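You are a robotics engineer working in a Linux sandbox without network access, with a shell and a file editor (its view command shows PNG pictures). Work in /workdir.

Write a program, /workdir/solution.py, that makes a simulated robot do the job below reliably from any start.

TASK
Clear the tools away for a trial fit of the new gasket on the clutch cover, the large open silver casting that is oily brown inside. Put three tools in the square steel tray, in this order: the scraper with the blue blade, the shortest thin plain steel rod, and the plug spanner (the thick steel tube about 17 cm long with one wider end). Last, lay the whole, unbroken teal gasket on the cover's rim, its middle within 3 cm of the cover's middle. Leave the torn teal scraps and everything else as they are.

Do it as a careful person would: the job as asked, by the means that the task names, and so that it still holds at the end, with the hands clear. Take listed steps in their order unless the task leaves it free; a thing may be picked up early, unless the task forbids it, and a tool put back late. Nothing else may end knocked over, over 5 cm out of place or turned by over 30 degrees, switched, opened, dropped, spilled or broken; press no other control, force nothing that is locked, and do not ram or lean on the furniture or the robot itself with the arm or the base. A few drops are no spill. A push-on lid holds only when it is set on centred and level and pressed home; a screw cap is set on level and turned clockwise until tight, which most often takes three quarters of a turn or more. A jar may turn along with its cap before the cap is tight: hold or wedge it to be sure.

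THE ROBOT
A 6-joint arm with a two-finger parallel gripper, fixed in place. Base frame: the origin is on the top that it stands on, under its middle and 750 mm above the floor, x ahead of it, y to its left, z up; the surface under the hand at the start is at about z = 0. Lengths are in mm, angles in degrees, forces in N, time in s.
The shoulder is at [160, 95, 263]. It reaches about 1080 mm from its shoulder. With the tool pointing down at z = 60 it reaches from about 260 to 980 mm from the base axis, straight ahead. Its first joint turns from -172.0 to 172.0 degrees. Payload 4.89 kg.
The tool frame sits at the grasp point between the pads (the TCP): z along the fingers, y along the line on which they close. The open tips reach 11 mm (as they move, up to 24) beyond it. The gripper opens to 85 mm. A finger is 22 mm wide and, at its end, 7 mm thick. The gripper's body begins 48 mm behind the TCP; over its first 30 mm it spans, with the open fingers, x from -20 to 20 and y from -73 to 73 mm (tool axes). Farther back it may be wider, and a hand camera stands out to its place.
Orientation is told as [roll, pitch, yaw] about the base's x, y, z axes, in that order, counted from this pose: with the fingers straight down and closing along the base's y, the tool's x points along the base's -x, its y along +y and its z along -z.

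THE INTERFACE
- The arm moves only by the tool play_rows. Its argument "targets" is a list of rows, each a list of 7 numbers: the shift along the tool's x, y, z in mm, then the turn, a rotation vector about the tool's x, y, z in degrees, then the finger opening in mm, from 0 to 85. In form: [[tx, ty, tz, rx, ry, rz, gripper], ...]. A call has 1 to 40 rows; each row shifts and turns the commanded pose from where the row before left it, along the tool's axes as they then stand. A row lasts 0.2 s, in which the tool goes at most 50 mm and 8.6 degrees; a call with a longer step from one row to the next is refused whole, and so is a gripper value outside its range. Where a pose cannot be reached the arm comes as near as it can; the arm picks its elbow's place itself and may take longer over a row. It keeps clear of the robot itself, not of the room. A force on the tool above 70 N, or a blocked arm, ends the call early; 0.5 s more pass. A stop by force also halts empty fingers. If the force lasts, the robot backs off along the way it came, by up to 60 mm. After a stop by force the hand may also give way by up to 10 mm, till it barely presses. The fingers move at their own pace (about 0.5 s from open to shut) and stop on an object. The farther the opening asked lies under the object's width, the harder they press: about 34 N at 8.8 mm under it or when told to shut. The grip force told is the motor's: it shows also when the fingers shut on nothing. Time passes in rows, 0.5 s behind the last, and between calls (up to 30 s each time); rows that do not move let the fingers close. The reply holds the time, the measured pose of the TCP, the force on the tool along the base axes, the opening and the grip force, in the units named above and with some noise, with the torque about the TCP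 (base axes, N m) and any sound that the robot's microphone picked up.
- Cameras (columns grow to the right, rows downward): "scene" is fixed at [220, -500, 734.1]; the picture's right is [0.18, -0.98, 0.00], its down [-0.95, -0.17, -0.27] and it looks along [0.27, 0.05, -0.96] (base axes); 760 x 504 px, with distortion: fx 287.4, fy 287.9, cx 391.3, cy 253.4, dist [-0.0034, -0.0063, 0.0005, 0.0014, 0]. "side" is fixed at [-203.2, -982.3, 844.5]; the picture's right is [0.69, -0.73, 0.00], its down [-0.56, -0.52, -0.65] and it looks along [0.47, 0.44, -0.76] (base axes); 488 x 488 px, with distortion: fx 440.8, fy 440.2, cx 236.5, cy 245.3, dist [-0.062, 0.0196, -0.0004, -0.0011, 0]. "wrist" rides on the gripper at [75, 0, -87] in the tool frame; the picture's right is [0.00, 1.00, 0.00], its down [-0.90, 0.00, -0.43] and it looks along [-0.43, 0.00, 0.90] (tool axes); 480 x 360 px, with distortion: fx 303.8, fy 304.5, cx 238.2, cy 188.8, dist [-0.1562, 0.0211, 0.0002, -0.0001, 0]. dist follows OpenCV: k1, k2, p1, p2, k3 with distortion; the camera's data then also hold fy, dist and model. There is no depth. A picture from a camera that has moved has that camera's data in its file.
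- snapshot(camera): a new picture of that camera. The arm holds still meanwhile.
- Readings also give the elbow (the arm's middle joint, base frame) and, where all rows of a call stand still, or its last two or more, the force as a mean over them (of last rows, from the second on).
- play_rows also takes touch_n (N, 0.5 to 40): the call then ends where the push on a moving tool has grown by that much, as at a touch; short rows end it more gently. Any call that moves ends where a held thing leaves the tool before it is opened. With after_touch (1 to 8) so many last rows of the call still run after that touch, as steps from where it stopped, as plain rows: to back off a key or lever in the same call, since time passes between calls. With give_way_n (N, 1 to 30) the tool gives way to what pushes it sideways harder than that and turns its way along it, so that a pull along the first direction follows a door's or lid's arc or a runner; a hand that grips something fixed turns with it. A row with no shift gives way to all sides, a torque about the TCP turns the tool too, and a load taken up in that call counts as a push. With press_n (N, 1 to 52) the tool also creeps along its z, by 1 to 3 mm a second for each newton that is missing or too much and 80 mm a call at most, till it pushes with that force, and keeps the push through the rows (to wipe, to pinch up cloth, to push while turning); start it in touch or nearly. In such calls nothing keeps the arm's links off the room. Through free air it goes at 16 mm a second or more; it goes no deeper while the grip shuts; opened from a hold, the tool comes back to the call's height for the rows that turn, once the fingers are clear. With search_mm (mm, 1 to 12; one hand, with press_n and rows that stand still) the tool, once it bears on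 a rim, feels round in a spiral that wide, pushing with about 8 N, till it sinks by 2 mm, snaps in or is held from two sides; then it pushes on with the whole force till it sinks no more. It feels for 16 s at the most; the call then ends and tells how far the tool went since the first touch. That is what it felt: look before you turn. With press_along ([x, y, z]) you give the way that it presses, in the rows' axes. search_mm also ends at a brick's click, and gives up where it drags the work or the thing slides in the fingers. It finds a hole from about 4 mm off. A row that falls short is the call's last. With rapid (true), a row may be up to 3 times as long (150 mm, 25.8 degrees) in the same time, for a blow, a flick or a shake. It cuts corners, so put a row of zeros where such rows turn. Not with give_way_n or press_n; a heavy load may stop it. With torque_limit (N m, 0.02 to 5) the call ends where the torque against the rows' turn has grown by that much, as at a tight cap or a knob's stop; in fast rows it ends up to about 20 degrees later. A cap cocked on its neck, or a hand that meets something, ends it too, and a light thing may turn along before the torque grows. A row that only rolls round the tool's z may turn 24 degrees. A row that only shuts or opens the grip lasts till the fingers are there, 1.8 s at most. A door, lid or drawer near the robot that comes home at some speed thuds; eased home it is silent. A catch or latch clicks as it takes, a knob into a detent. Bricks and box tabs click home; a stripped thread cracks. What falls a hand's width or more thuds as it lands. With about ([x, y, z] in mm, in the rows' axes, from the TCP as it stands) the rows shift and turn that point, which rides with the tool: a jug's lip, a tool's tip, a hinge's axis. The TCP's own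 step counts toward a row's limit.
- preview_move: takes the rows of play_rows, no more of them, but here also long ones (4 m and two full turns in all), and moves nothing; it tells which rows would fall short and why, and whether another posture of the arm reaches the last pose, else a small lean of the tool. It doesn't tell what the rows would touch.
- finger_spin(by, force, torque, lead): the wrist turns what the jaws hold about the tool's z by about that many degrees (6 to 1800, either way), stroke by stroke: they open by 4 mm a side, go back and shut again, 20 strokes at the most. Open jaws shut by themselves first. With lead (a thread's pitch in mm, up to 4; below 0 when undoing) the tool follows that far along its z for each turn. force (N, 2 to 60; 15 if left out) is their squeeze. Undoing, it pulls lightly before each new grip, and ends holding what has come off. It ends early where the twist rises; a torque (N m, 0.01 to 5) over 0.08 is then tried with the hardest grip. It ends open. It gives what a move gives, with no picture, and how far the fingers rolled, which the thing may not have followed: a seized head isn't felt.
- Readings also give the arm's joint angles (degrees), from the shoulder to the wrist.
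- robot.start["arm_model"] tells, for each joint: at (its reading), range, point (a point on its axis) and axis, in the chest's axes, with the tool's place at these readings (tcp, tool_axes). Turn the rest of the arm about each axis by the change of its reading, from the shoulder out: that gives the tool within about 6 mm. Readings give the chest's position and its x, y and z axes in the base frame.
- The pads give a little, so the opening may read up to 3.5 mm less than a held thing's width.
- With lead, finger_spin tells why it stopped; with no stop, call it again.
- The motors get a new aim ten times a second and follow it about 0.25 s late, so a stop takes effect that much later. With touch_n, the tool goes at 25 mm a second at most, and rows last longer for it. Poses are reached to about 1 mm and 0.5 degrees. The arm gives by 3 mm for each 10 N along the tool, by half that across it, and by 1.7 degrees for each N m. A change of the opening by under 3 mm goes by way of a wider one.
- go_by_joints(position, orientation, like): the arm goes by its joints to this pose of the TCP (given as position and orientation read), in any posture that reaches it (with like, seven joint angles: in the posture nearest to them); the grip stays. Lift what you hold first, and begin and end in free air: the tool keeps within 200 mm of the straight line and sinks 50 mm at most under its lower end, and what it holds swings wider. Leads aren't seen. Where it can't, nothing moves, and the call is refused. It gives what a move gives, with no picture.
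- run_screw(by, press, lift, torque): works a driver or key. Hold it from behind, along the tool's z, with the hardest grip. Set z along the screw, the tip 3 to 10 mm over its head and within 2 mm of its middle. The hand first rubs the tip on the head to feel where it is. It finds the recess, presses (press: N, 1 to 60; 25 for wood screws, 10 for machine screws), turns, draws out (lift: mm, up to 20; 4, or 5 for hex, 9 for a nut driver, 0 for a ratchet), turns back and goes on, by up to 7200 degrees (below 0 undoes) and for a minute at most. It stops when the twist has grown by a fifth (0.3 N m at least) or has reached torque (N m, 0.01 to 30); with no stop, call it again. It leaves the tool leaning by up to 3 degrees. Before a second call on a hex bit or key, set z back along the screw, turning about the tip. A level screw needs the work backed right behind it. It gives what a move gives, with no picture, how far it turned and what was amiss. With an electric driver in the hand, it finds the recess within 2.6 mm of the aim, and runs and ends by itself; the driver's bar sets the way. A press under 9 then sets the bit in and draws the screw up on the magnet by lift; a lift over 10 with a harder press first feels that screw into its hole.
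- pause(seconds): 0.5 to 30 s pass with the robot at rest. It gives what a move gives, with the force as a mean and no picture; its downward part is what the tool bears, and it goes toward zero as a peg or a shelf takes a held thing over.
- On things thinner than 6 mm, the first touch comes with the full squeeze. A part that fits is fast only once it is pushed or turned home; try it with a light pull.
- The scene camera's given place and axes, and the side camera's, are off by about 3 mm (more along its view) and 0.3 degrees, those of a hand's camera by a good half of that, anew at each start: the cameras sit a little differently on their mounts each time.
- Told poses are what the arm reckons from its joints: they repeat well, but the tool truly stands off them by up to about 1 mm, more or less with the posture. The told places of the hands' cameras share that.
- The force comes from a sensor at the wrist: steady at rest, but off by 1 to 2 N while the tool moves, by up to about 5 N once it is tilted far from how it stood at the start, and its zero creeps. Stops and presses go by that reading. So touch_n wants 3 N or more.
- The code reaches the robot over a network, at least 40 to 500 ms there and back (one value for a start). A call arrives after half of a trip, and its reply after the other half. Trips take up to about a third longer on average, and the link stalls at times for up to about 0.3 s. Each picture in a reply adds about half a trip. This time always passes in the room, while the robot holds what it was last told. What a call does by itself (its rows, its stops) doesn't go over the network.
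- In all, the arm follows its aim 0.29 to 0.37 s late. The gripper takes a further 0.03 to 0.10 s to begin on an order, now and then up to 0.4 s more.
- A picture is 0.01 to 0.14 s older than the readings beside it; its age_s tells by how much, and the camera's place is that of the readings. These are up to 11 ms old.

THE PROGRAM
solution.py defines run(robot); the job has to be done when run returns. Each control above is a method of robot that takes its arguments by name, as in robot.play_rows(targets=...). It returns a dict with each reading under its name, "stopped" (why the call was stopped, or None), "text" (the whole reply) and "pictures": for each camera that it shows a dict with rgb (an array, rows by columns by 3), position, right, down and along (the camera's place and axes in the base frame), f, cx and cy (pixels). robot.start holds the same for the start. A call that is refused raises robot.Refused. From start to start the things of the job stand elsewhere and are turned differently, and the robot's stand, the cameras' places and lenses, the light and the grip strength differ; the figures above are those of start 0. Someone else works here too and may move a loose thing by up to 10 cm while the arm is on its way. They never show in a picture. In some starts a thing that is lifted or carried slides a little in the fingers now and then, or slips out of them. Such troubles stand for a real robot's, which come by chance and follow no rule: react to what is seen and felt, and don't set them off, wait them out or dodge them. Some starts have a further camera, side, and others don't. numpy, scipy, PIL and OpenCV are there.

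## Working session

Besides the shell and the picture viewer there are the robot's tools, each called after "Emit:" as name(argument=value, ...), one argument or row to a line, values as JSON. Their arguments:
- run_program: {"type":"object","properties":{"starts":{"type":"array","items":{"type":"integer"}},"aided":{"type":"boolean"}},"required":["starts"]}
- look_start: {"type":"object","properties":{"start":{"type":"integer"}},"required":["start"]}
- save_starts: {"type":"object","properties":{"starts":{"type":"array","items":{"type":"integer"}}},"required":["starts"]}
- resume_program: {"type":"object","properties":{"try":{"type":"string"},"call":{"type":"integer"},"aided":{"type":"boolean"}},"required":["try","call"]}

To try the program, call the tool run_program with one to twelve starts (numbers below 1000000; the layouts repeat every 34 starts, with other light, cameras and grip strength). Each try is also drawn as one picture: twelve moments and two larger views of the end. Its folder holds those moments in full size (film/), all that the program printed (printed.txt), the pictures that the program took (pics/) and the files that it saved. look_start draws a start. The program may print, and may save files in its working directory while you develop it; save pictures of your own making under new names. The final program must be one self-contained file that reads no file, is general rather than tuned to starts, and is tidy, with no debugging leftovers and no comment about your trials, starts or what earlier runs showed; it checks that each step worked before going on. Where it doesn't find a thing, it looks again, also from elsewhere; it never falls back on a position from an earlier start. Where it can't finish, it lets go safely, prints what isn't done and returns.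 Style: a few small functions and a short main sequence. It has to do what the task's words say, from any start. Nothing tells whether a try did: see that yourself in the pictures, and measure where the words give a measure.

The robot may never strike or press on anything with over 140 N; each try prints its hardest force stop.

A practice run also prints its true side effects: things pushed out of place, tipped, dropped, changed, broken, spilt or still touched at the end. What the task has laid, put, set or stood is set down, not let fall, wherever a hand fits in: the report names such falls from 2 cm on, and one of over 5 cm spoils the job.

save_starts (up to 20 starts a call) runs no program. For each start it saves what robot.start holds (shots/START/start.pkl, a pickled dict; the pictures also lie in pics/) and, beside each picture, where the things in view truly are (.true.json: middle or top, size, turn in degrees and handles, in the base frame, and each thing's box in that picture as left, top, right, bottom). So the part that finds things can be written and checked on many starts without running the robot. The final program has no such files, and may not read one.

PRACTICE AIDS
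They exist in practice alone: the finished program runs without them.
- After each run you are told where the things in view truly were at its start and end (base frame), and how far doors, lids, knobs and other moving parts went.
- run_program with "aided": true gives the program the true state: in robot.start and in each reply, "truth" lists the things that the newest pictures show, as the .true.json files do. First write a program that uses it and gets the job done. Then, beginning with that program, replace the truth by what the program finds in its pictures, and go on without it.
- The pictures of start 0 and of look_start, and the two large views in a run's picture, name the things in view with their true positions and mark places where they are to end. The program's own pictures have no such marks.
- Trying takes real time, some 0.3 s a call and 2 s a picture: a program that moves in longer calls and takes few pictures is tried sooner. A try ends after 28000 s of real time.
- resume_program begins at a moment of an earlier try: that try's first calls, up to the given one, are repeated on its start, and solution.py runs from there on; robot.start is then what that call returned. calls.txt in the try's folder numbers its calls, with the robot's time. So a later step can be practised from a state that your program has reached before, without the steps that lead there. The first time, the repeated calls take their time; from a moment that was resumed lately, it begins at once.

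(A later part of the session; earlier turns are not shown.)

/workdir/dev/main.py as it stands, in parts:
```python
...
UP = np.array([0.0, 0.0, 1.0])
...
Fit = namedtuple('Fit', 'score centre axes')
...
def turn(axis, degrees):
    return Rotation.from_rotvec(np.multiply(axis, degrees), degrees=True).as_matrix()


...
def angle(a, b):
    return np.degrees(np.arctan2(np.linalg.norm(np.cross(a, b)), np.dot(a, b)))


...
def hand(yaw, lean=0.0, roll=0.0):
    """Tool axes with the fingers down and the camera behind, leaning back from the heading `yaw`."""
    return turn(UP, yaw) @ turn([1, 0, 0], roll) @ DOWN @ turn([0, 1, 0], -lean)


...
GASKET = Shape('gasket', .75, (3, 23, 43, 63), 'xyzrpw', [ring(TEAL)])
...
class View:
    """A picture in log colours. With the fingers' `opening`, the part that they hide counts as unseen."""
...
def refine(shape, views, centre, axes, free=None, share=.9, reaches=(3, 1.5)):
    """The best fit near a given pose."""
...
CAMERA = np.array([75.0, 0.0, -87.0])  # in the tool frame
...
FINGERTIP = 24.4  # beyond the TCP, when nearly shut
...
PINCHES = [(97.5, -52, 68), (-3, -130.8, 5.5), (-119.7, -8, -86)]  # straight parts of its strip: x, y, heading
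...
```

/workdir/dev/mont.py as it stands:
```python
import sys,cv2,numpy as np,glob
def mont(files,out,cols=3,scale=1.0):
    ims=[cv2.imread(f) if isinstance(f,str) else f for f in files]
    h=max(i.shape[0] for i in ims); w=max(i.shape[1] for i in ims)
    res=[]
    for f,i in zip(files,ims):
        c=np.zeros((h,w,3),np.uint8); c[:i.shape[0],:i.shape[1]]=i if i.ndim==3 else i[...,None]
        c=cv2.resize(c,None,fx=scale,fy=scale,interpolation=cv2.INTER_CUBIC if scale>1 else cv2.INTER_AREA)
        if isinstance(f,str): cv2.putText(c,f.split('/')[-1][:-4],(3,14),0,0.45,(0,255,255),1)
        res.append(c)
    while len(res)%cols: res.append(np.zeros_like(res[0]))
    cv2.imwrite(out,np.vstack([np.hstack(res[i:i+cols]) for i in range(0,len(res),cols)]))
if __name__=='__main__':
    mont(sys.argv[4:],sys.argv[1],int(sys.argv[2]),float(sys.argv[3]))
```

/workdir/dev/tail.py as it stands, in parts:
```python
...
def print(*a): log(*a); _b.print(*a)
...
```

Emit:
run_program(
  starts=[204,207,210,213,216,219,222,225,228,231,234,237],
)

```text
start 204: the program ran to its end; ended at 249 s after 124 calls; force stops 0; side effects: none; picture: runs/021_start204/film.png
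truly, at the start (base frame, mm): blue plastic scraper middle [380.0, -229.0, 73.0], turned -45.0 degrees; steel soaking tray middle [235.0, -895.0, 20.0], turned 1.0 degrees; short steel bar middle [436.0, -164.0, 24.0], turned -49.0 degrees; long plug spanner middle [561.0, -521.0, 10.0], turned -45.0 degrees; new cover gasket middle [53.0, -493.0, 43.0], turned -45.0 degrees; clutch cover middle [418.0, -182.0, 31.0], turned -45.0 degrees; rear brake pedal middle [621.0, -282.0, 264.0], turned to -0.0 degrees (shut 0.0, open 11.0); clutch hub middle [401.0, -378.0, 16.0], turned -45.0 degrees; folding footrest middle [569.0, -157.0, 303.0], turned to -0.0 degrees (shut 0.0, open 80.0); small nut middle [255.0, -533.0, 3.0], turned -35.0 degrees; socket extension bar middle [383.0, -603.0, 13.0], turned -45.0 degrees; rubber mallet middle [57.0, -481.0, 29.0], turned -45.0 degrees; T-handle socket wrench middle [539.0, -478.0, 7.0], turned -45.0 degrees; gasket scrap middle [203.0, -207.0, 1.0], turned -45.0 degrees; thin gasket shred middle [601.0, -453.0, 1.0], turned -45.0 degrees; steel clutch plate middle [595.0, -586.0, 21.0], turned 91.0 degrees
truly, at the end (base frame, mm): blue plastic scraper middle [228.0, -897.0, 15.0], turned -40.0 degrees; steel soaking tray middle [235.0, -895.0, 20.0], turned 1.0 degrees; short steel bar middle [257.0, -871.0, 9.0], turned -71.0 degrees; long plug spanner middle [266.0, -897.0, 24.0], turned -21.0 degrees; new cover gasket middle [428.0, -178.0, 63.0], turned -45.0 degrees; clutch cover middle [418.0, -182.0, 31.0], turned -45.0 degrees; folding footrest middle [569.0, -157.0, 303.0], turned to -0.0 degrees (shut 0.0, open 80.0); rear brake pedal middle [621.0, -282.0, 264.0], turned to -0.0 degrees (shut 0.0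, open 11.0); clutch release lever middle [405.0, -50.0, 31.0], turned to -0.0 degrees (shut 0.0, open 35.0); gasket scrap middle [203.0, -207.0, 1.0], turned -45.0 degrees; black breather cover middle [221.0, -64.0, 10.0], turned -45.0 degrees; clutch hub middle [401.0, -378.0, 16.0], turned -45.0 degrees; torn gasket strip middle [324.0, 29.0, 1.0], turned -45.0 degrees
truly, parts that move: rear brake pedal turns from 0 (shut) to 11 (open) degrees: -0 at the start, -0 to -0 on the way, -0 at the end; folding footrest turns from 0 (shut) to 80 (open) degrees: -0 at the start, -0 to -0 on the way, -0 at the end; clutch release lever turns from 0 (shut) to 35 (open) degrees: -0 at the start, -0 to -0 on the way, -0 at the end; yellow oil pump gear turns from 0 (shut) to 360 (open) degrees: 0 at the start, 0 to 0 on the way, 0 at the end; rear wheel turns from 0 (shut) to 360 (open) degrees: 0 at the start, 0 to 0 on the way, 0 at the end
Done: put the scraper in the tray
Done: put the short rod in the tray
Done: put the plug spanner in the tray
Done: lay the gasket on the cover

start 207: the program ran to its end; ended at 267 s after 124 calls; force stops 0; side effects: none; picture: runs/021_start207/film.png
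truly, at the start (base frame, mm): blue plastic scraper middle [415.0, -265.0, 73.0], turned -45.0 degrees; steel soaking tray middle [232.0, -933.0, 20.0], turned 79.0 degrees; short steel bar middle [471.0, -200.0, 24.0], turned -49.0 degrees; long plug spanner middle [597.0, -556.0, 10.0], turned -45.0 degrees; new cover gasket middle [88.0, -528.0, 43.0], turned -45.0 degrees; clutch cover middle [454.0, -218.0, 31.0], turned -45.0 degrees; folding footrest middle [604.0, -193.0, 303.0], turned to -0.0 degrees (shut 0.0, open 80.0); rear brake pedal middle [656.0, -317.0, 264.0], turned to -0.0 degrees (shut 0.0, open 11.0); clutch release lever middle [440.0, -85.0, 31.0], turned to -0.0 degrees (shut 0.0, open 35.0); clutch hub middle [436.0, -413.0, 16.0], turned -45.0 degrees; gasket scrap middle [239.0, -242.0, 1.0], turned -45.0 degrees; black breather cover middle [256.0, -99.0, 10.0], turned -45.0 degrees; dried mud crumb middle [697.0, -225.0, 4.0], turned -45.0 degrees; torn gasket strip middle [359.0, -7.0, 1.0], turned -45.0 degrees; T-handle socket wrench middle [574.0, -514.0, 7.0], turned -45.0 degrees; yellow oil pump gear middle [855.0, -335.0, 278.0], turned to 0.0 degrees (shut 0.0, open 360.0)
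truly, at the end (base frame, mm): blue plastic scraper middle [224.0, -929.0, 15.0], turned -56.0 degrees; steel soaking tray middle [232.0, -933.0, 20.0], turned 79.0 degrees; short steel bar middle [258.0, -913.0, 9.0], turned -83.0 degrees; long plug spanner middle [256.0, -946.0, 21.0], turned 136.0 degrees; new cover gasket middle [464.0, -213.0, 63.0], turned -45.0 degrees; clutch cover middle [454.0, -218.0, 31.0], turned -45.0 degrees; folding footrest middle [604.0, -193.0, 303.0], turned to -0.0 degrees (shut 0.0, open 80.0); rear brake pedal middle [656.0, -317.0, 264.0], turned to -0.0 degrees (shut 0.0, open 11.0); clutch release lever middle [440.0, -85.0, 31.0], turned to -0.0 degrees (shut 0.0, open 35.0); gasket scrap middle [239.0, -242.0, 1.0], turned -45.0 degrees; black breather cover middle [256.0, -99.0, 10.0], turned -45.0 degrees; clutch hub middle [436.0, -413.0, 16.0], turned -45.0 degrees; torn gasket strip middle [359.0, -7.0, 1.0], turned -45.0 degrees
truly, parts that move: folding footrest turns from 0 (shut) to 80 (open) degrees: -0 at the start, -0 to -0 on the way, -0 at the end; rear brake pedal turns from 0 (shut) to 11 (open) degrees: -0 at the start, -0 to -0 on the way, -0 at the end; clutch release lever turns from 0 (shut) to 35 (open) degrees: -0 at the start, -0 to -0 on the way, -0 at the end; yellow oil pump gear turns from 0 (shut) to 360 (open) degrees: 0 at the start, 0 to 0 on the way, 0 at the end; rear wheel turns from 0 (shut) to 360 (open) degrees: 0 at the start, 0 to 0 on the way, 0 at the end
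Done: put the scraper in the tray
Done: put the short rod in the tray
Done: put the plug spanner in the tray
Done: lay the gasket on the cover

start 210: the program ran to its end; ended at 253 s after 124 calls; force stops 0; side effects: none; picture: runs/021_start210/film.png
truly, at the start (base frame, mm): blue plastic scraper middle [416.0, -264.0, 73.0], turned -45.0 degrees; steel soaking tray middle [221.0, -935.0, 20.0], turned 65.0 degrees; short steel bar middle [471.0, -200.0, 24.0], turned -49.0 degrees; long plug spanner middle [597.0, -556.0, 10.0], turned -45.0 degrees; new cover gasket middle [88.0, -528.0, 43.0], turned -45.0 degrees; clutch cover middle [454.0, -218.0, 31.0], turned -45.0 degrees; folding footrest middle [604.0, -193.0, 303.0], turned to -0.0 degrees (shut 0.0, open 80.0); rear brake pedal middle [656.0, -317.0, 264.0], turned to -0.0 degrees (shut 0.0, open 11.0); clutch release lever middle [440.0, -85.0, 31.0], turned to -0.0 degrees (shut 0.0, open 35.0); black breather cover middle [256.0, -99.0, 10.0], turned -45.0 degrees; torn gasket strip middle [359.0, -7.0, 1.0], turned -45.0 degrees; gasket scrap middle [239.0, -242.0, 1.0], turned -45.0 degrees; clutch hub middle [436.0, -413.0, 16.0], turned -45.0 degrees; dried mud crumb middle [697.0, -225.0, 4.0], turned -45.0 degrees; yellow oil pump gear middle [855.0, -335.0, 278.0], turned to 0.0 degrees (shut 0.0, open 360.0)
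truly, at the end (base frame, mm): blue plastic scraper middle [213.0, -930.0, 15.0], turned -70.0 degrees; steel soaking tray middle [221.0, -935.0, 20.0], turned 65.0 degrees; short steel bar middle [252.0, -922.0, 9.0], turned -97.0 degrees; long plug spanner middle [242.0, -951.0, 23.0], turned -54.0 degrees; new cover gasket middle [465.0, -212.0, 63.0], turned -45.0 degrees; clutch cover middle [454.0, -217.0, 31.0], turned -45.0 degrees; folding footrest middle [604.0, -193.0, 303.0], turned to -0.0 degrees (shut 0.0, open 80.0); rear brake pedal middle [656.0, -317.0, 264.0], turned to -0.0 degrees (shut 0.0, open 11.0); clutch release lever middle [440.0, -85.0, 31.0], turned to -0.0 degrees (shut 0.0, open 35.0); gasket scrap middle [239.0, -242.0, 1.0], turned -45.0 degrees; black breather cover middle [256.0, -99.0, 10.0], turned -45.0 degrees; clutch hub middle [436.0, -413.0, 16.0], turned -45.0 degrees; torn gasket strip middle [359.0, -7.0, 1.0], turned -45.0 degrees
truly, parts that move: folding footrest turns from 0 (shut) to 80 (open) degrees: -0 at the start, -0 to -0 on the way, -0 at the end; rear brake pedal turns from 0 (shut) to 11 (open) degrees: -0 at the start, -0 to -0 on the way, -0 at the end; clutch release lever turns from 0 (shut) to 35 (open) degrees: -0 at the start, -0 to -0 on the way, -0 at the end; yellow oil pump gear turns from 0 (shut) to 360 (open) degrees: 0 at the start, 0 to 0 on the way, 0 at the end; rear wheel turns from 0 (shut) to 360 (open) degrees: 0 at the start, 0 to 0 on the way, 0 at the end
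Done: put the scraper in the tray
Done: put the short rod in the tray
Done: put the plug spanner in the tray
Done: lay the gasket on the cover

start 213: the program ran to its end; ended at 263 s after 124 calls; force stops 0; side effects: none; picture: runs/021_start213/film.png
truly, at the start (base frame, mm): blue plastic scraper middle [416.0, -194.0, 73.0], turned -45.0 degrees; steel soaking tray middle [150.0, -781.0, 20.0], turned -47.0 degrees; short steel bar middle [471.0, -129.0, 24.0], turned -49.0 degrees; long plug spanner middle [597.0, -485.0, 10.0], turned -45.0 degrees; new cover gasket middle [88.0, -457.0, 43.0], turned -45.0 degrees; clutch cover middle [454.0, -147.0, 31.0], turned -45.0 degrees; folding footrest middle [604.0, -122.0, 303.0], turned to -0.0 degrees (shut 0.0, open 80.0); rear brake pedal middle [656.0, -246.0, 264.0], turned to -0.0 degrees (shut 0.0, open 11.0); yellow oil pump gear middle [855.0, -264.0, 278.0], turned to 0.0 degrees (shut 0.0, open 360.0); clutch hub middle [436.0, -342.0, 16.0], turned -45.0 degrees; dried mud crumb middle [697.0, -154.0, 4.0], turned -45.0 degrees; T-handle socket wrench middle [575.0, -443.0, 7.0], turned -45.0 degrees; clutch release lever middle [440.0, -14.0, 31.0], turned to -0.0 degrees (shut 0.0, open 35.0); orange drain basin middle [813.0, -176.0, 43.0], turned -45.0 degrees; thin gasket shred middle [637.0, -417.0, 1.0], turned -45.0 degrees; torn gasket strip middle [690.0, -420.0, 1.0], turned -45.0 degrees
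truly, at the end (base frame, mm): blue plastic scraper middle [155.0, -774.0, 15.0], turned -94.0 degrees; steel soaking tray middle [150.0, -781.0, 20.0], turned -47.0 degrees; short steel bar middle [115.0, -776.0, 9.0], turned -120.0 degrees; long plug spanner middle [136.0, -803.0, 26.0], turned 103.0 degrees; new cover gasket middle [465.0, -141.0, 63.0], turned -45.0 degrees; clutch cover middle [454.0, -147.0, 31.0], turned -45.0 degrees; folding footrest middle [604.0, -122.0, 303.0], turned to -0.0 degrees (shut 0.0, open 80.0); rear brake pedal middle [656.0, -246.0, 264.0], turned to -0.0 degrees (shut 0.0, open 11.0); clutch release lever middle [440.0, -14.0, 31.0], turned to -0.0 degrees (shut 0.0, open 35.0); gasket scrap middle [239.0, -171.0, 1.0], turned -45.0 degrees; black breather cover middle [256.0, -28.0, 10.0], turned -45.0 degrees; clutch hub middle [436.0, -342.0, 16.0], turned -45.0 degrees; torn gasket strip middle [359.0, 64.0, 1.0], turned -45.0 degrees
truly, parts that move: folding footrest turns from 0 (shut) to 80 (open) degrees: -0 at the start, -0 to -0 on the way, -0 at the end; rear brake pedal turns from 0 (shut) to 11 (open) degrees: -0 at the start, -0 to -0 on the way, -0 at the end; yellow oil pump gear turns from 0 (shut) to 360 (open) degrees: 0 at the start, 0 to 0 on the way, 0 at the end; clutch release lever turns from 0 (shut) to 35 (open) degrees: -0 at the start, -0 to -0 on the way, -0 at the end
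Done: put the scraper in the tray
Done: put the short rod in the tray
Done: put the plug spanner in the tray
Done: lay the gasket on the cover

start 216: the program ran to its end; ended at 257 s after 124 calls; force stops 0; side effects: none; picture: runs/021_start216/film.png
truly, at the start (base frame, mm): blue plastic scraper middle [416.0, -194.0, 73.0], turned -45.0 degrees; steel soaking tray middle [237.0, -818.0, 20.0], turned 84.0 degrees; short steel bar middle [471.0, -129.0, 24.0], turned -49.0 degrees; long plug spanner middle [597.0, -485.0, 10.0], turned -45.0 degrees; new cover gasket middle [88.0, -457.0, 43.0], turned -45.0 degrees; clutch cover middle [454.0, -147.0, 31.0], turned -45.0 degrees; rubber mallet middle [92.0, -445.0, 29.0], turned -45.0 degrees; small nut middle [291.0, -497.0, 3.0], turned -35.0 degrees
truly, at the end (base frame, mm): blue plastic scraper middle [230.0, -818.0, 15.0], turned -49.0 degrees; steel soaking tray middle [237.0, -818.0, 20.0], turned 84.0 degrees; short steel bar middle [264.0, -799.0, 9.0], turned -79.0 degrees; long plug spanner middle [263.0, -828.0, 23.0], turned -38.0 degrees; new cover gasket middle [464.0, -142.0, 63.0], turned -45.0 degrees; clutch cover middle [454.0, -147.0, 31.0], turned -45.0 degrees; folding footrest middle [604.0, -122.0, 303.0], turned to -0.0 degrees (shut 0.0, open 80.0); rear brake pedal middle [656.0, -246.0, 264.0], turned to -0.0 degrees (shut 0.0, open 11.0); clutch release lever middle [440.0, -14.0, 31.0], turned to -0.0 degrees (shut 0.0, open 35.0); gasket scrap middle [239.0, -171.0, 1.0], turned -45.0 degrees; black breather cover middle [256.0, -28.0, 10.0], turned -45.0 degrees; clutch hub middle [436.0, -342.0, 16.0], turned -45.0 degrees; torn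 gasket strip middle [359.0, 64.0, 1.0], turned -45.0 degrees
truly, parts that move: folding footrest turns from 0 (shut) to 80 (open) degrees: -0 at the start, -0 to -0 on the way, -0 at the end; rear brake pedal turns from 0 (shut) to 11 (open) degrees: -0 at the start, -0 to -0 on the way, -0 at the end; clutch release lever turns from 0 (shut) to 35 (open) degrees: -0 at the start, -0 to -0 on the way, -0 at the end
Done: put the scraper in the tray
Done: put the short rod in the tray
Done: put the plug spanner in the tray
Done: lay the gasket on the cover

start 219: the simulator could not run this start; take another

start 222: the program ran to its end; ended at 348 s after 164 calls; force stops 0; side effects: none; picture: runs/021_start222/film.png
truly, at the start (base frame, mm): blue plastic scraper middle [451.0, -229.0, 73.0], turned -45.0 degrees; steel soaking tray middle [299.0, -947.0, 20.0], turned -114.0 degrees; short steel bar middle [506.0, -165.0, 24.0], turned -49.0 degrees; long plug spanner middle [632.0, -521.0, 10.0], turned -45.0 degrees; new cover gasket middle [123.0, -493.0, 43.0], turned -45.0 degrees; clutch cover middle [489.0, -182.0, 31.0], turned -45.0 degrees; rubber mallet middle [127.0, -481.0, 29.0], turned -45.0 degrees; small nut middle [326.0, -533.0, 3.0], turned -35.0 degrees; clutch hub middle [471.0, -378.0, 16.0], turned -45.0 degrees; gasket scrap middle [274.0, -207.0, 1.0], turned -45.0 degrees; socket extension bar middle [453.0, -603.0, 13.0], turned -45.0 degrees; rear brake pedal middle [691.0, -282.0, 264.0], turned to -0.0 degrees (shut 0.0, open 11.0); used clutch spring middle [542.0, -698.0, 20.0], turned -45.0 degrees
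truly, at the end (base frame, mm): blue plastic scraper middle [293.0, -942.0, 15.0], turned -68.0 degrees; steel soaking tray middle [299.0, -947.0, 20.0], turned -114.0 degrees; short steel bar middle [330.0, -931.0, 9.0], turned -96.0 degrees; long plug spanner middle [320.0, -964.0, 23.0], turned -55.0 degrees; new cover gasket middle [501.0, -177.0, 63.0], turned -45.0 degrees; clutch cover middle [489.0, -182.0, 31.0], turned -45.0 degrees; folding footrest middle [639.0, -158.0, 303.0], turned to -0.0 degrees (shut 0.0, open 80.0); rear brake pedal middle [691.0, -282.0, 264.0], turned to -0.0 degrees (shut 0.0, open 11.0); clutch release lever middle [475.0, -50.0, 31.0], turned to -0.0 degrees (shut 0.0, open 35.0); gasket scrap middle [274.0, -207.0, 1.0], turned -45.0 degrees; black breather cover middle [292.0, -64.0, 10.0], turned -45.0 degrees; clutch hub middle [471.0, -378.0, 16.0], turned -45.0 degrees; torn gasket strip middle [394.0, 29.0, 1.0], turned -45.0 degrees
truly, parts that move: rear brake pedal turns from 0 (shut) to 11 (open) degrees: -0 at the start, -0 to -0 on the way, -0 at the end; folding footrest turns from 0 (shut) to 80 (open) degrees: -0 at the start, -0 to -0 on the way, -0 at the end; clutch release lever turns from 0 (shut) to 35 (open) degrees: -0 at the start, -0 to -0 on the way, -0 at the end; yellow oil pump gear turns from 0 (shut) to 360 (open) degrees: 0 at the start, 0 to 0 on the way, 0 at the end
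Done: put the scraper in the tray
Done: put the short rod in the tray
Done: put the plug spanner in the tray
Setback: the gasket hangs down
Setback: the gasket hangs down
Done: lay the gasket on the cover

start 225: the program ran to its end; ended at 260 s after 124 calls; force stops 0; side effects: none; picture: runs/021_start225/film.png
truly, at the start (base frame, mm): blue plastic scraper middle [451.0, -229.0, 73.0], turned -45.0 degrees; steel soaking tray middle [156.0, -826.0, 20.0], turned 39.0 degrees; short steel bar middle [507.0, -164.0, 24.0], turned -49.0 degrees; long plug spanner middle [632.0, -521.0, 10.0], turned -45.0 degrees; new cover gasket middle [124.0, -493.0, 43.0], turned -45.0 degrees; clutch cover middle [489.0, -182.0, 31.0], turned -45.0 degrees; rubber mallet middle [127.0, -481.0, 29.0], turned -45.0 degrees; small nut middle [326.0, -533.0, 3.0], turned -35.0 degrees; socket extension bar middle [454.0, -603.0, 13.0], turned -45.0 degrees
truly, at the end (base frame, mm): blue plastic scraper middle [161.0, -819.0, 15.0], turned -98.0 degrees; steel soaking tray middle [156.0, -826.0, 20.0], turned 39.0 degrees; short steel bar middle [122.0, -818.0, 9.0], turned -124.0 degrees; long plug spanner middle [140.0, -842.0, 26.0], turned 82.0 degrees; new cover gasket middle [498.0, -177.0, 63.0], turned -45.0 degrees; clutch cover middle [489.0, -182.0, 31.0], turned -45.0 degrees; folding footrest middle [639.0, -157.0, 303.0], turned to -0.0 degrees (shut 0.0, open 80.0); rear brake pedal middle [691.0, -282.0, 264.0], turned to -0.0 degrees (shut 0.0, open 11.0); clutch release lever middle [476.0, -50.0, 31.0], turned to -0.0 degrees (shut 0.0, open 35.0); gasket scrap middle [274.0, -207.0, 1.0], turned -45.0 degrees; black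 breather cover middle [292.0, -63.0, 10.0], turned -45.0 degrees; clutch hub middle [471.0, -377.0, 16.0], turned -45.0 degrees; torn gasket strip middle [394.0, 29.0, 1.0], turned -45.0 degrees
truly, parts that move: folding footrest turns from 0 (shut) to 80 (open) degrees: -0 at the start, -0 to -0 on the way, -0 at the end; clutch release lever turns from 0 (shut) to 35 (open) degrees: -0 at the start, -0 to -0 on the way, -0 at the end; rear brake pedal turns from 0 (shut) to 11 (open) degrees: -0 at the start, -0 to -0 on the way, -0 at the end; rear wheel turns from 0 (shut) to 360 (open) degrees: 0 at the start, 0 to 0 on the way, 0 at the end
Done: put the scraper in the tray
Done: put the short rod in the tray
Done: put the plug spanner in the tray
Done: lay the gasket on the cover

start 228: the program ran to its end; ended at 335 s after 146 calls; force stops 0; side effects: none; picture: runs/021_start228/film.png
truly, at the start (base frame, mm): blue plastic scraper middle [451.0, -229.0, 73.0], turned -45.0 degrees; steel soaking tray middle [387.0, -946.0, 20.0], turned -48.0 degrees; short steel bar middle [506.0, -165.0, 24.0], turned -49.0 degrees; long plug spanner middle [632.0, -521.0, 10.0], turned -45.0 degrees; new cover gasket middle [123.0, -493.0, 43.0], turned -45.0 degrees; clutch cover middle [489.0, -182.0, 31.0], turned -45.0 degrees; folding footrest middle [639.0, -158.0, 303.0], turned to -0.0 degrees (shut 0.0, open 80.0); rear brake pedal middle [691.0, -282.0, 264.0], turned to -0.0 degrees (shut 0.0, open 11.0); clutch hub middle [471.0, -378.0, 16.0], turned -45.0 degrees; gasket scrap middle [274.0, -207.0, 1.0], turned -45.0 degrees; clutch release lever middle [476.0, -50.0, 31.0], turned to -0.0 degrees (shut 0.0,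 open 35.0); black breather cover middle [292.0, -64.0, 10.0], turned -45.0 degrees; torn gasket strip middle [394.0, 29.0, 1.0], turned -45.0 degrees; small nut middle [326.0, -533.0, 3.0], turned -35.0 degrees; T-handle socket wrench middle [610.0, -479.0, 7.0], turned -45.0 degrees
truly, at the end (base frame, mm): blue plastic scraper middle [393.0, -940.0, 15.0], turned -95.0 degrees; steel soaking tray middle [388.0, -946.0, 20.0], turned -48.0 degrees; short steel bar middle [354.0, -944.0, 9.0], turned -120.0 degrees; long plug spanner middle [373.0, -963.0, 26.0], turned 79.0 degrees; new cover gasket middle [498.0, -177.0, 63.0], turned -44.0 degrees; clutch cover middle [489.0, -182.0, 31.0], turned -45.0 degrees; folding footrest middle [639.0, -158.0, 303.0], turned to -0.0 degrees (shut 0.0, open 80.0); rear brake pedal middle [691.0, -282.0, 264.0], turned to -0.0 degrees (shut 0.0, open 11.0); clutch release lever middle [476.0, -50.0, 31.0], turned to -0.0 degrees (shut 0.0, open 35.0); gasket scrap middle [274.0, -207.0, 1.0], turned -45.0 degrees; black breather cover middle [292.0, -64.0, 10.0], turned -45.0 degrees; clutch hub middle [471.0, -378.0, 16.0], turned -45.0 degrees; torn gasket strip middle [394.0, 29.0, 1.0], turned -45.0 degrees
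truly, parts that move: folding footrest turns from 0 (shut) to 80 (open) degrees: -0 at the start, -0 to -0 on the way, -0 at the end; rear brake pedal turns from 0 (shut) to 11 (open) degrees: -0 at the start, -0 to -0 on the way, -0 at the end; clutch release lever turns from 0 (shut) to 35 (open) degrees: -0 at the start, -0 to -0 on the way, -0 at the end; yellow oil pump gear turns from 0 (shut) to 360 (open) degrees: 0 at the start, 0 to 0 on the way, 0 at the end; rear wheel turns from 0 (shut) to 360 (open) degrees: 0 at the start, 0 to 0 on the way, 0 at the end
Done: put the scraper in the tray
Done: put the short rod in the tray
Done: put the plug spanner in the tray
Setback: the gasket hangs down
Done: lay the gasket on the cover

start 231: the program ran to its end; ended at 273 s after 124 calls; force stops 0; side effects: none; picture: runs/021_start231/film.png
truly, at the start (base frame, mm): blue plastic scraper middle [416.0, -264.0, 73.0], turned -45.0 degrees; steel soaking tray middle [310.0, -980.0, 20.0], turned -150.0 degrees; short steel bar middle [471.0, -200.0, 24.0], turned -49.0 degrees; long plug spanner middle [597.0, -556.0, 10.0], turned -45.0 degrees; new cover gasket middle [88.0, -528.0, 43.0], turned -45.0 degrees; clutch cover middle [454.0, -218.0, 31.0], turned -45.0 degrees; rubber mallet middle [92.0, -516.0, 29.0], turned -45.0 degrees; small nut middle [291.0, -568.0, 3.0], turned -35.0 degrees; gasket scrap middle [239.0, -242.0, 1.0], turned -45.0 degrees
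truly, at the end (base frame, mm): blue plastic scraper middle [315.0, -976.0, 15.0], turned -106.0 degrees; steel soaking tray middle [310.0, -980.0, 20.0], turned -150.0 degrees; short steel bar middle [274.0, -968.0, 9.0], turned -126.0 degrees; long plug spanner middle [290.0, -996.0, 26.0], turned 69.0 degrees; new cover gasket middle [465.0, -212.0, 63.0], turned -45.0 degrees; clutch cover middle [454.0, -217.0, 31.0], turned -45.0 degrees; folding footrest middle [604.0, -193.0, 303.0], turned to -0.0 degrees (shut 0.0, open 80.0); rear brake pedal middle [656.0, -317.0, 264.0], turned to -0.0 degrees (shut 0.0, open 11.0); clutch release lever middle [440.0, -85.0, 31.0], turned to -0.0 degrees (shut 0.0, open 35.0); gasket scrap middle [239.0, -242.0, 1.0], turned -45.0 degrees; black breather cover middle [256.0, -99.0, 10.0], turned -45.0 degrees; clutch hub middle [436.0, -413.0, 16.0], turned -45.0 degrees; torn gasket strip middle [359.0, -7.0, 1.0], turned -45.0 degrees
truly, parts that move: folding footrest turns from 0 (shut) to 80 (open) degrees: -0 at the start, -0 to -0 on the way, -0 at the end; clutch release lever turns from 0 (shut) to 35 (open) degrees: -0 at the start, -0 to -0 on the way, -0 at the end; rear brake pedal turns from 0 (shut) to 11 (open) degrees: -0 at the start, -0 to -0 on the way, -0 at the end; rear wheel turns from 0 (shut) to 360 (open) degrees: 0 at the start, 0 to 0 on the way, 0 at the end
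Done: put the scraper in the tray
Done: put the short rod in the tray
Done: put the plug spanner in the tray
Done: lay the gasket on the cover

start 234: the program ran to its end; ended at 341 s after 144 calls; force stops 0; side effects: none; picture: runs/021_start234/film.png
truly, at the start (base frame, mm): blue plastic scraper middle [451.0, -229.0, 73.0], turned -45.0 degrees; steel soaking tray middle [319.0, -911.0, 20.0], turned -96.0 degrees; short steel bar middle [507.0, -164.0, 24.0], turned -49.0 degrees; long plug spanner middle [632.0, -521.0, 10.0], turned -45.0 degrees; new cover gasket middle [124.0, -493.0, 43.0], turned -45.0 degrees; clutch cover middle [489.0, -182.0, 31.0], turned -45.0 degrees; rubber mallet middle [127.0, -481.0, 29.0], turned -45.0 degrees; small nut middle [326.0, -533.0, 3.0], turned -35.0 degrees; gasket scrap middle [274.0, -207.0, 1.0], turned -45.0 degrees
truly, at the end (base frame, mm): blue plastic scraper middle [311.0, -909.0, 15.0], turned -49.0 degrees; steel soaking tray middle [319.0, -911.0, 20.0], turned -96.0 degrees; short steel bar middle [345.0, -888.0, 9.0], turned -78.0 degrees; long plug spanner middle [342.0, -921.0, 24.0], turned -38.0 degrees; new cover gasket middle [501.0, -179.0, 63.0], turned -44.0 degrees; clutch cover middle [489.0, -182.0, 31.0], turned -45.0 degrees; folding footrest middle [639.0, -157.0, 303.0], turned to -0.0 degrees (shut 0.0, open 80.0); rear brake pedal middle [691.0, -282.0, 264.0], turned to -0.0 degrees (shut 0.0, open 11.0); clutch release lever middle [475.0, -50.0, 31.0], turned to -0.0 degrees (shut 0.0, open 35.0); gasket scrap middle [274.0, -207.0, 1.0], turned -45.0 degrees; black breather cover middle [292.0, -63.0, 10.0], turned -45.0 degrees;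 clutch hub middle [471.0, -377.0, 16.0], turned -45.0 degrees; torn gasket strip middle [394.0, 29.0, 1.0], turned -45.0 degrees
truly, parts that move: folding footrest turns from 0 (shut) to 80 (open) degrees: -0 at the start, -0 to -0 on the way, -0 at the end; clutch release lever turns from 0 (shut) to 35 (open) degrees: -0 at the start, -0 to -0 on the way, -0 at the end; rear brake pedal turns from 0 (shut) to 11 (open) degrees: -0 at the start, -0 to -0 on the way, -0 at the end
Done: put the scraper in the tray
Done: put the short rod in the tray
Done: put the plug spanner in the tray
Setback: the gasket hangs down
Done: lay the gasket on the cover

start 237: the program ran to its end; ended at 271 s after 124 calls; force stops 0; side effects: none; picture: runs/021_start237/film.png
truly, at the start (base frame, mm): blue plastic scraper middle [451.0, -229.0, 73.0], turned -45.0 degrees; steel soaking tray middle [362.0, -921.0, 20.0], turned 10.0 degrees; short steel bar middle [507.0, -164.0, 24.0], turned -49.0 degrees; long plug spanner middle [632.0, -521.0, 10.0], turned -45.0 degrees; new cover gasket middle [124.0, -493.0, 43.0], turned -45.0 degrees; clutch cover middle [489.0, -182.0, 31.0], turned -45.0 degrees; rubber mallet middle [127.0, -481.0, 29.0], turned -45.0 degrees; small nut middle [326.0, -533.0, 3.0], turned -35.0 degrees; socket extension bar middle [454.0, -603.0, 13.0], turned -45.0 degrees; clutch hub middle [471.0, -377.0, 16.0], turned -45.0 degrees; gasket scrap middle [274.0, -207.0, 1.0], turned -45.0 degrees
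truly, at the end (base frame, mm): blue plastic scraper middle [355.0, -919.0, 15.0], turned -34.0 degrees; steel soaking tray middle [362.0, -921.0, 20.0], turned 10.0 degrees; short steel bar middle [379.0, -894.0, 9.0], turned -62.0 degrees; long plug spanner middle [388.0, -923.0, 24.0], turned -20.0 degrees; new cover gasket middle [499.0, -177.0, 63.0], turned -45.0 degrees; clutch cover middle [489.0, -182.0, 31.0], turned -45.0 degrees; folding footrest middle [639.0, -157.0, 303.0], turned to -0.0 degrees (shut 0.0, open 80.0); rear brake pedal middle [691.0, -282.0, 264.0], turned to -0.0 degrees (shut 0.0, open 11.0); clutch release lever middle [476.0, -50.0, 31.0], turned to -0.0 degrees (shut 0.0, open 35.0); gasket scrap middle [274.0, -207.0, 1.0], turned -45.0 degrees; black breather cover middle [292.0, -63.0, 10.0], turned -45.0 degrees; clutch hub middle [471.0, -377.0, 16.0], turned -45.0 degrees; torn gasket strip middle [394.0, 29.0, 1.0], turned -45.0 degrees
truly, parts that move: folding footrest turns from 0 (shut) to 80 (open) degrees: -0 at the start, -0 to -0 on the way, -0 at the end; clutch release lever turns from 0 (shut) to 35 (open) degrees: -0 at the start, -0 to -0 on the way, -0 at the end; rear brake pedal turns from 0 (shut) to 11 (open) degrees: -0 at the start, -0 to -0 on the way, -0 at the end; rear wheel turns from 0 (shut) to 360 (open) degrees: 0 at the start, 0 to 0 on the way, 0 at the end
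Done: put the scraper in the tray
Done: put the short rod in the tray
Done: put the plug spanner in the tray
Done: lay the gasket on the cover
```

```bash
cd /workdir; md5sum solution.py dev/main.py; for s in 222 228 234; do echo $s; ls runs/021_start$s/pics | grep scene | grep png | tr '\n' ' '; echo; done; ls runs/021_start222 runs/021_start222/film
```

```text
01fca6b472eb6cdeab6d71323150faba  solution.py
01fca6b472eb6cdeab6d71323150faba  dev/main.py
222
000_scene.png 141_scene.png 164_scene.png 186_scene.png 188_scene.png 
228
000_scene.png 141_scene.png 143_scene.png 166_scene.png 168_scene.png 
234
000_scene.png 141_scene.png 164_scene.png 166_scene.png 
runs/021_start222:
calls.txt
film
film.png
pics
printed.txt
solution.py

runs/021_start222/film:
00_0s.png
01_19s.png
02_49s.png
03_69s.png
04_91s.png
05_119s.png
06_146s.png
07_190s.png
08_228s.png
09_261s.png
10_313s.png
11_348s.png
```

View /workdir/runs/021_start222/film.png

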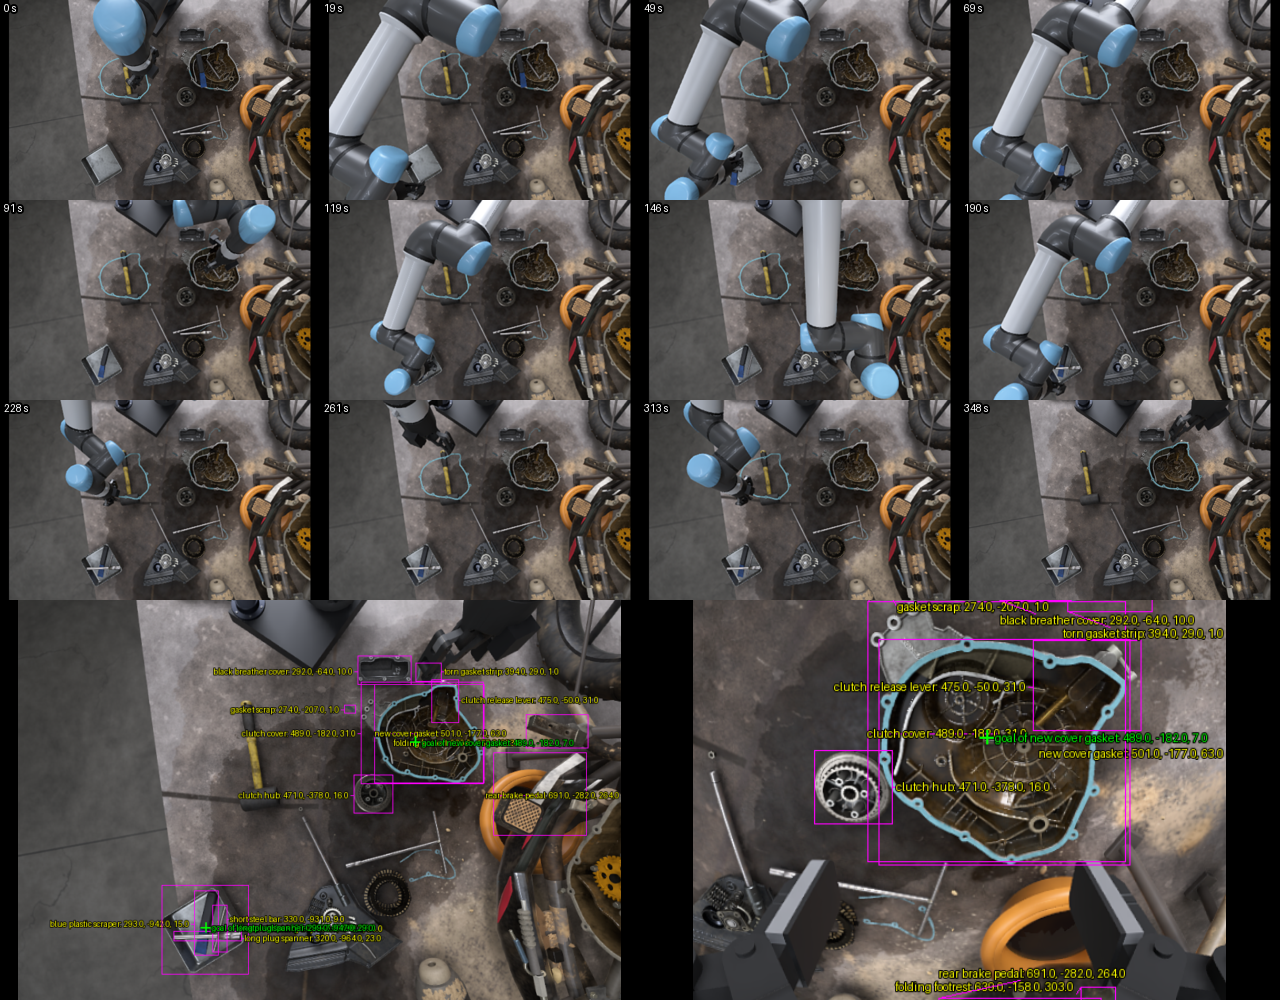

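```bash
cd /workdir; python3 - <<'E'
import sys; sys.path.insert(0,'dev')
import cv2
from mont import mont
ims=[]
for s,ns in ((222,(141,164,186,188)),(228,(141,143,166,168)),(234,(141,164,166))):
    for n in ns:
        im=cv2.imread('runs/021_start%d/pics/%03d_scene.png'%(s,n))[0:380,150:600].copy()
        cv2.putText(im,'%d #%d'%(s,n),(4,370),0,.7,(0,255,255),2); ims.append(im)
mont(ims,'view/p.png',4,.85)
E
```

```text
(no output)
```

View /workdir/view/p.png

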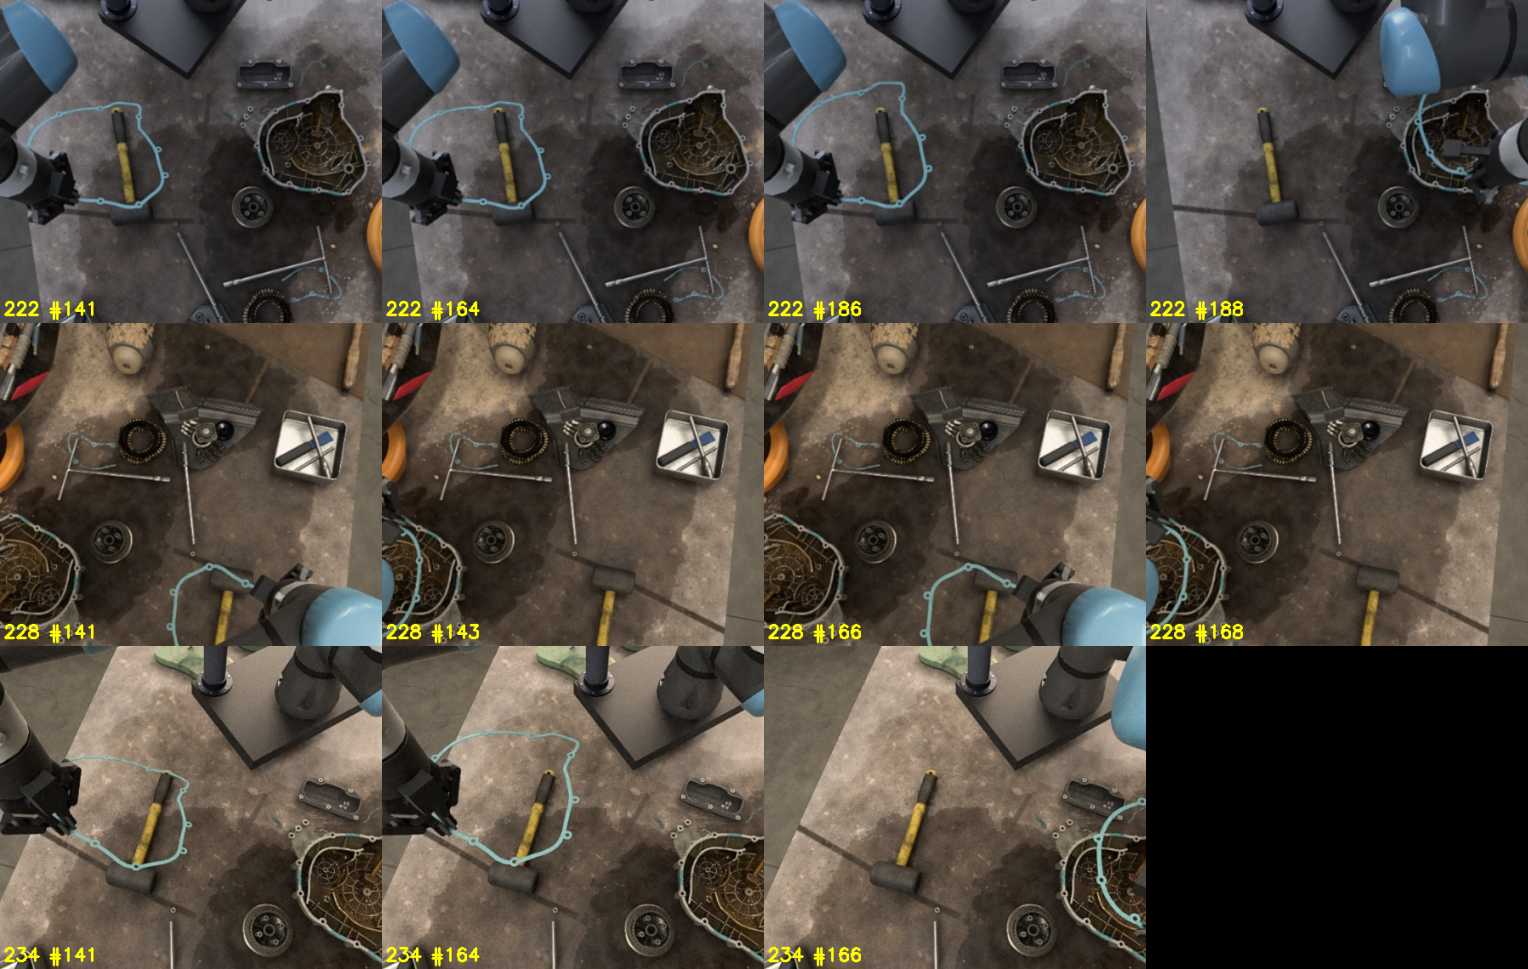

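```bash
cd /workdir; cat runs/021_start228/pics/143_scene.json | head -c 700; echo; ls runs/021_start228/pics | grep json | sed -n 50,75p | tr '\n' ' '; echo; sed -n 108,122p runs/021_start228/calls.txt; cat runs/021_start228/pics/140_wrist.json 2>/dev/null | head -c 600; echo; grep -n "def nrun" -A22 dev/o9.py
```

```text
{"position": [220.0, -500.0, 734.1], "right": [-0.5643, -0.8256, 0.0], "down": [-0.8097, 0.5534, -0.1953], "along": [0.1613, -0.1102, -0.9807], "f": 340.9, "cx": 391.3, "cy": 253.4, "fy": 341.6, "dist": [-0.0034, -0.0063, 0.0005, 0.0014, 0], "model": "radial", "age_s": 0.033}
157_wrist.json 159_wrist.json 161_wrist.json 166_scene.json 168_scene.json 169_wrist.json 174_wrist.json 177_wrist.json 
108 232.2 s snapshot
109 237.7 s play_rows
110 237.9 s snapshot
111 242.8 s play_rows
112 244.4 s play_rows
113 249.1 s play_rows
114 249.3 s snapshot
115 256.7 s play_rows
116 256.9 s snapshot
117 258.6 s play_rows
118 264.8 s play_rows
119 273.6 s play_rows
120 274.9 s play_rows
121 276.3 s play_rows
122 278.4 s play_rows

3:def nrun(d):
4-    r=run_(d); S=[json.loads(l) for l in open(d+'/snaps.jsonl')]
5-    for p,s in zip(r,S):
6-        if p['cam']=='wrist': p['position']=p['position']+p['R']@s['shift']
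7-    return r
8-def one(d):
9-    r=nrun(d); out=[]
10-    for i,p in enumerate(r):
11-        if p['cam']=='scene':
12-            if r[i-1]['cam']=='wrist':
13-                f=refine(GASKET,[V(r[i-3]),V(r[i-2])],*truth(r[i-2],'gasket'))
14-                pos,ax=pinch_pose(f,PINCHES[0],12); c,A=ax.T@(f.centre-pos),ax.T@f.axes
15-            v=V(p); im=[v.blurred(p['tcp'],2)]; pv=np.array([0,0,c[2]])
16-            def match(sag,x,y):
17-                axes=p['R']@turn([1,0,0],sag)
18-                return score(GASKET,[v],im,p['tcp']+p['R']@pv+axes@(c-pv)+[x,y,0]@v.axes,axes@A,4)
19-            s=[max(match(g,x,y) for x,y in product(range(-6,7,3),repeat=2)) for g in range(0,45,3)]
20-            t=p['T']['gasket']
21-            g=refine(GASKET,[v],p['tcp']+p['R']@c,p['R']@A,share=.5,reaches=(4,2))
22-            out.append('%s %d cam %s tilt %s level %.2f sag %.2f at %d | free %.2f %s'%(d[-7:],i,p['position'].round(),t['tilt'],max(s[:4]),max(s[4:]),12+3*np.argmax(s[4:]),g.score,(g.centre-t['centre']).round()))
23-    return out
24-if __name__=='__main__':
25-    for o in Pool(2).map(one,NEW):
```

```bash
cd /workdir; cat > dev/lv.py <<'E'
import sys,glob,json,os; sys.path.insert(0,'/workdir/dev')
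from main import *
from multiprocessing import Pool
cv2.setNumThreads(1)
def load(f):
    p=json.load(open(f)); p['rgb']=cv2.cvtColor(cv2.imread(f[:-5]+'.png'),cv2.COLOR_BGR2RGB); p['name']=os.path.basename(f)[:-5]; return p
a=np.radians(25.5); M=np.array([[0,1,0],[-np.cos(a),0,-np.sin(a)],[-np.sin(a),0,np.cos(a)]])
def pose(p):
    R=np.array([p['right'],p['down'],p['along']]).T@M; R=Rotation.from_matrix(R).as_matrix()
    return np.array(p['position'])-R@CAMERA,R
def cases(d):
    P=[load(f) for f in sorted(glob.glob(d+'/pics/*.json')) if '.true' not in f and not os.path.basename(f).startswith('000')]
    sc=[i for i,p in enumerate(P) if 'scene' in p['name']]; over=None
    for i in sc:
        if 'scene' in P[i-1]['name'] and i+1<len(P) and abs(pose(P[i+1])[0][2]-227)<4: over=pose(P[i+1])
    for i in sc:
        if 'wrist' in P[i-1]['name']:
            pos,R=pose(P[i-1]); pos=pos-70*UP
            A=R@hand(PINCHES[0][2]).T; c=pos+(FINGERTIP-12)*R[:,2]-A@[*PINCHES[0][:2],0]
            f=refine(GASKET,[View(P[i-3],85),View(P[i-2],85)],c,A,reaches=(6,3,1.5))
            if f.score<.7: hold=None; continue
            hold=Fit(f.score,R.T@(f.centre-pos),R.T@f.axes); yield P[i],np.r_[pos[:2],227],R,hold,1
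        elif hold and over: yield P[i],*over,hold,2
def one(d):
    out=[]
    for p,pos,R,hold,k in cases(d):
        view=View(p); pivot,fits=np.array([0,0,hold.centre[2]]),[]
        for sag in range(0,64,8):
            axes=R@turn([1,0,0],sag); centre=pos+R@pivot+axes@(hold.centre-pivot)
            fits.append(refine(GASKET,[view],centre,axes@hold.axes,reaches=(8,4)))
        b=max(fits,key=merit); ang=angle(b.axes[:,2],R@hold.axes[:,2])
        pin=hold.axes.T@(pivot-hold.centre); off=np.linalg.norm(b.centre+b.axes@pin-(pos+R@pivot))
        out.append('%s %s k%d level %.2f (%2.0f) best %.2f ang %2.0f pinch off %3.0f %s'%(d[-12:],p['name'][:3],k,fits[0].score,angle(fits[0].axes[:,2],R@hold.axes[:,2]),b.score,ang,off,'FLAG' if b.score>fits[0].score+.15 and ang>12 else ''))
    return out
if __name__=='__main__':
    D=[d for a in sys.argv[1:] for d in sorted(glob.glob('/workdir/runs/%s*'%a)) if os.path.isdir(d+'/pics')]
    for o in Pool(3).map(one,D):
        for l in o: print(l)
E
python3 dev/lv.py 021 019; ls -d runs/*start48
```

```text
021_start204 140 k1 level 0.25 ( 8) best 0.25 ang  8 pinch off  36 
021_start207 140 k1 level 0.51 ( 4) best 0.51 ang  3 pinch off  11 
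021_start207 142 k2 level 0.49 ( 1) best 0.49 ang  1 pinch off   8 
021_start210 139 k1 level 0.73 ( 0) best 0.73 ang  0 pinch off   8 
021_start210 141 k2 level 0.42 ( 5) best 0.46 ang 14 pinch off   8 
021_start213 141 k1 level 0.80 ( 1) best 0.80 ang  1 pinch off   9 
021_start213 143 k2 level 0.57 ( 1) best 0.57 ang  1 pinch off   8 
021_start216 140 k1 level 0.76 ( 2) best 0.76 ang  2 pinch off   8 
021_start216 142 k2 level 0.60 ( 2) best 0.60 ang  2 pinch off   8 
021_start222 141 k1 level 0.82 (17) best 0.82 ang 17 pinch off  13 
021_start222 164 k1 level 0.45 (27) best 0.81 ang 18 pinch off  18 FLAG
021_start222 186 k1 level 0.80 ( 3) best 0.80 ang  3 pinch off  13 
021_start222 188 k2 level 0.38 ( 3) best 0.38 ang  3 pinch off   5 
021_start225 141 k1 level 0.77 ( 1) best 0.77 ang  1 pinch off  11 
021_start225 143 k2 level 0.31 ( 1) best 0.32 ang 23 pinch off  22 
021_start228 141 k1 level 0.43 (16) best 0.43 ang 16 pinch off  36 
021_start228 143 k2 level 0.31 ( 5) best 0.34 ang  9 pinch off  15 
021_start228 166 k1 level 0.46 ( 7) best 0.46 ang  6 pinch off  35 
021_start228 168 k2 level 0.39 ( 3) best 0.40 ang  9 pinch off   5 
021_start231 141 k1 level 0.85 ( 1) best 0.85 ang  1 pinch off   9 
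021_start231 143 k2 level 0.38 ( 6) best 0.38 ang 12 pinch off   7 
021_start234 141 k1 level 0.28 ( 2) best 0.75 ang 21 pinch off  13 FLAG
021_start234 164 k1 level 0.86 ( 2) best 0.86 ang  2 pinch off   6 
021_start234 166 k2 level 0.77 ( 1) best 0.77 ang  1 pinch off   6 
021_start237 141 k1 level 0.82 ( 3) best 0.82 ang  3 pinch off  19 
021_start237 143 k2 level 0.33 ( 8) best 0.37 ang 13 pinch off   7 
019_start102 141 k1 level 0.77 ( 1) best 0.77 ang  1 pinch off   3 
019_start102 143 k2 level 0.71 ( 1) best 0.71 ang  1 pinch off   2 
019_start106 140 k1 level 0.47 ( 2) best 0.48 ang  3 pinch off  13 
019_start106 142 k2 level 0.43 ( 9) best 0.45 ang 15 pinch off  13 
019_start110 143 k1 level 0.73 ( 4) best 0.73 ang  4 pinch off  33 
019_start110 145 k2 level 0.76 ( 0) best 0.76 ang  0 pinch off   3 
019_start114 141 k1 level 0.75 ( 2) best 0.75 ang  2 pinch off  12 
019_start114 143 k2 level 0.78 ( 1) best 0.78 ang  1 pinch off   5 
019_start118 140 k1 level 0.48 (10) best 0.49 ang 12 pinch off  12 
019_start118 142 k2 level 0.46 ( 2) best 0.46 ang  2 pinch off   9 
019_start122 141 k1 level 0.73 ( 4) best 0.73 ang  4 pinch off  34 
019_start122 143 k2 level 0.77 ( 1) best 0.78 ang  1 pinch off   6 
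019_start125 142 k1 level 0.38 ( 1) best 0.39 ang 16 pinch off  52 
019_start125 144 k2 level 0.61 ( 4) best 0.61 ang  4 pinch off  10 
019_start129 139 k1 level 0.58 ( 5) best 0.58 ang  5 pinch off  20 
019_start129 141 k2 level 0.36 ( 2) best 0.36 ang  3 pinch off  20 
019_start133 141 k1 level 0.80 ( 2) best 0.80 ang  2 pinch off  12 
019_start133 143 k2 level 0.73 ( 3) best 0.73 ang  4 pinch off   4 
019_start139 140 k1 level 0.44 ( 8) best 0.44 ang  8 pinch off   7 
019_start139 142 k2 level 0.66 ( 2) best 0.66 ang  2 pinch off  18 
runs/015_start48
```

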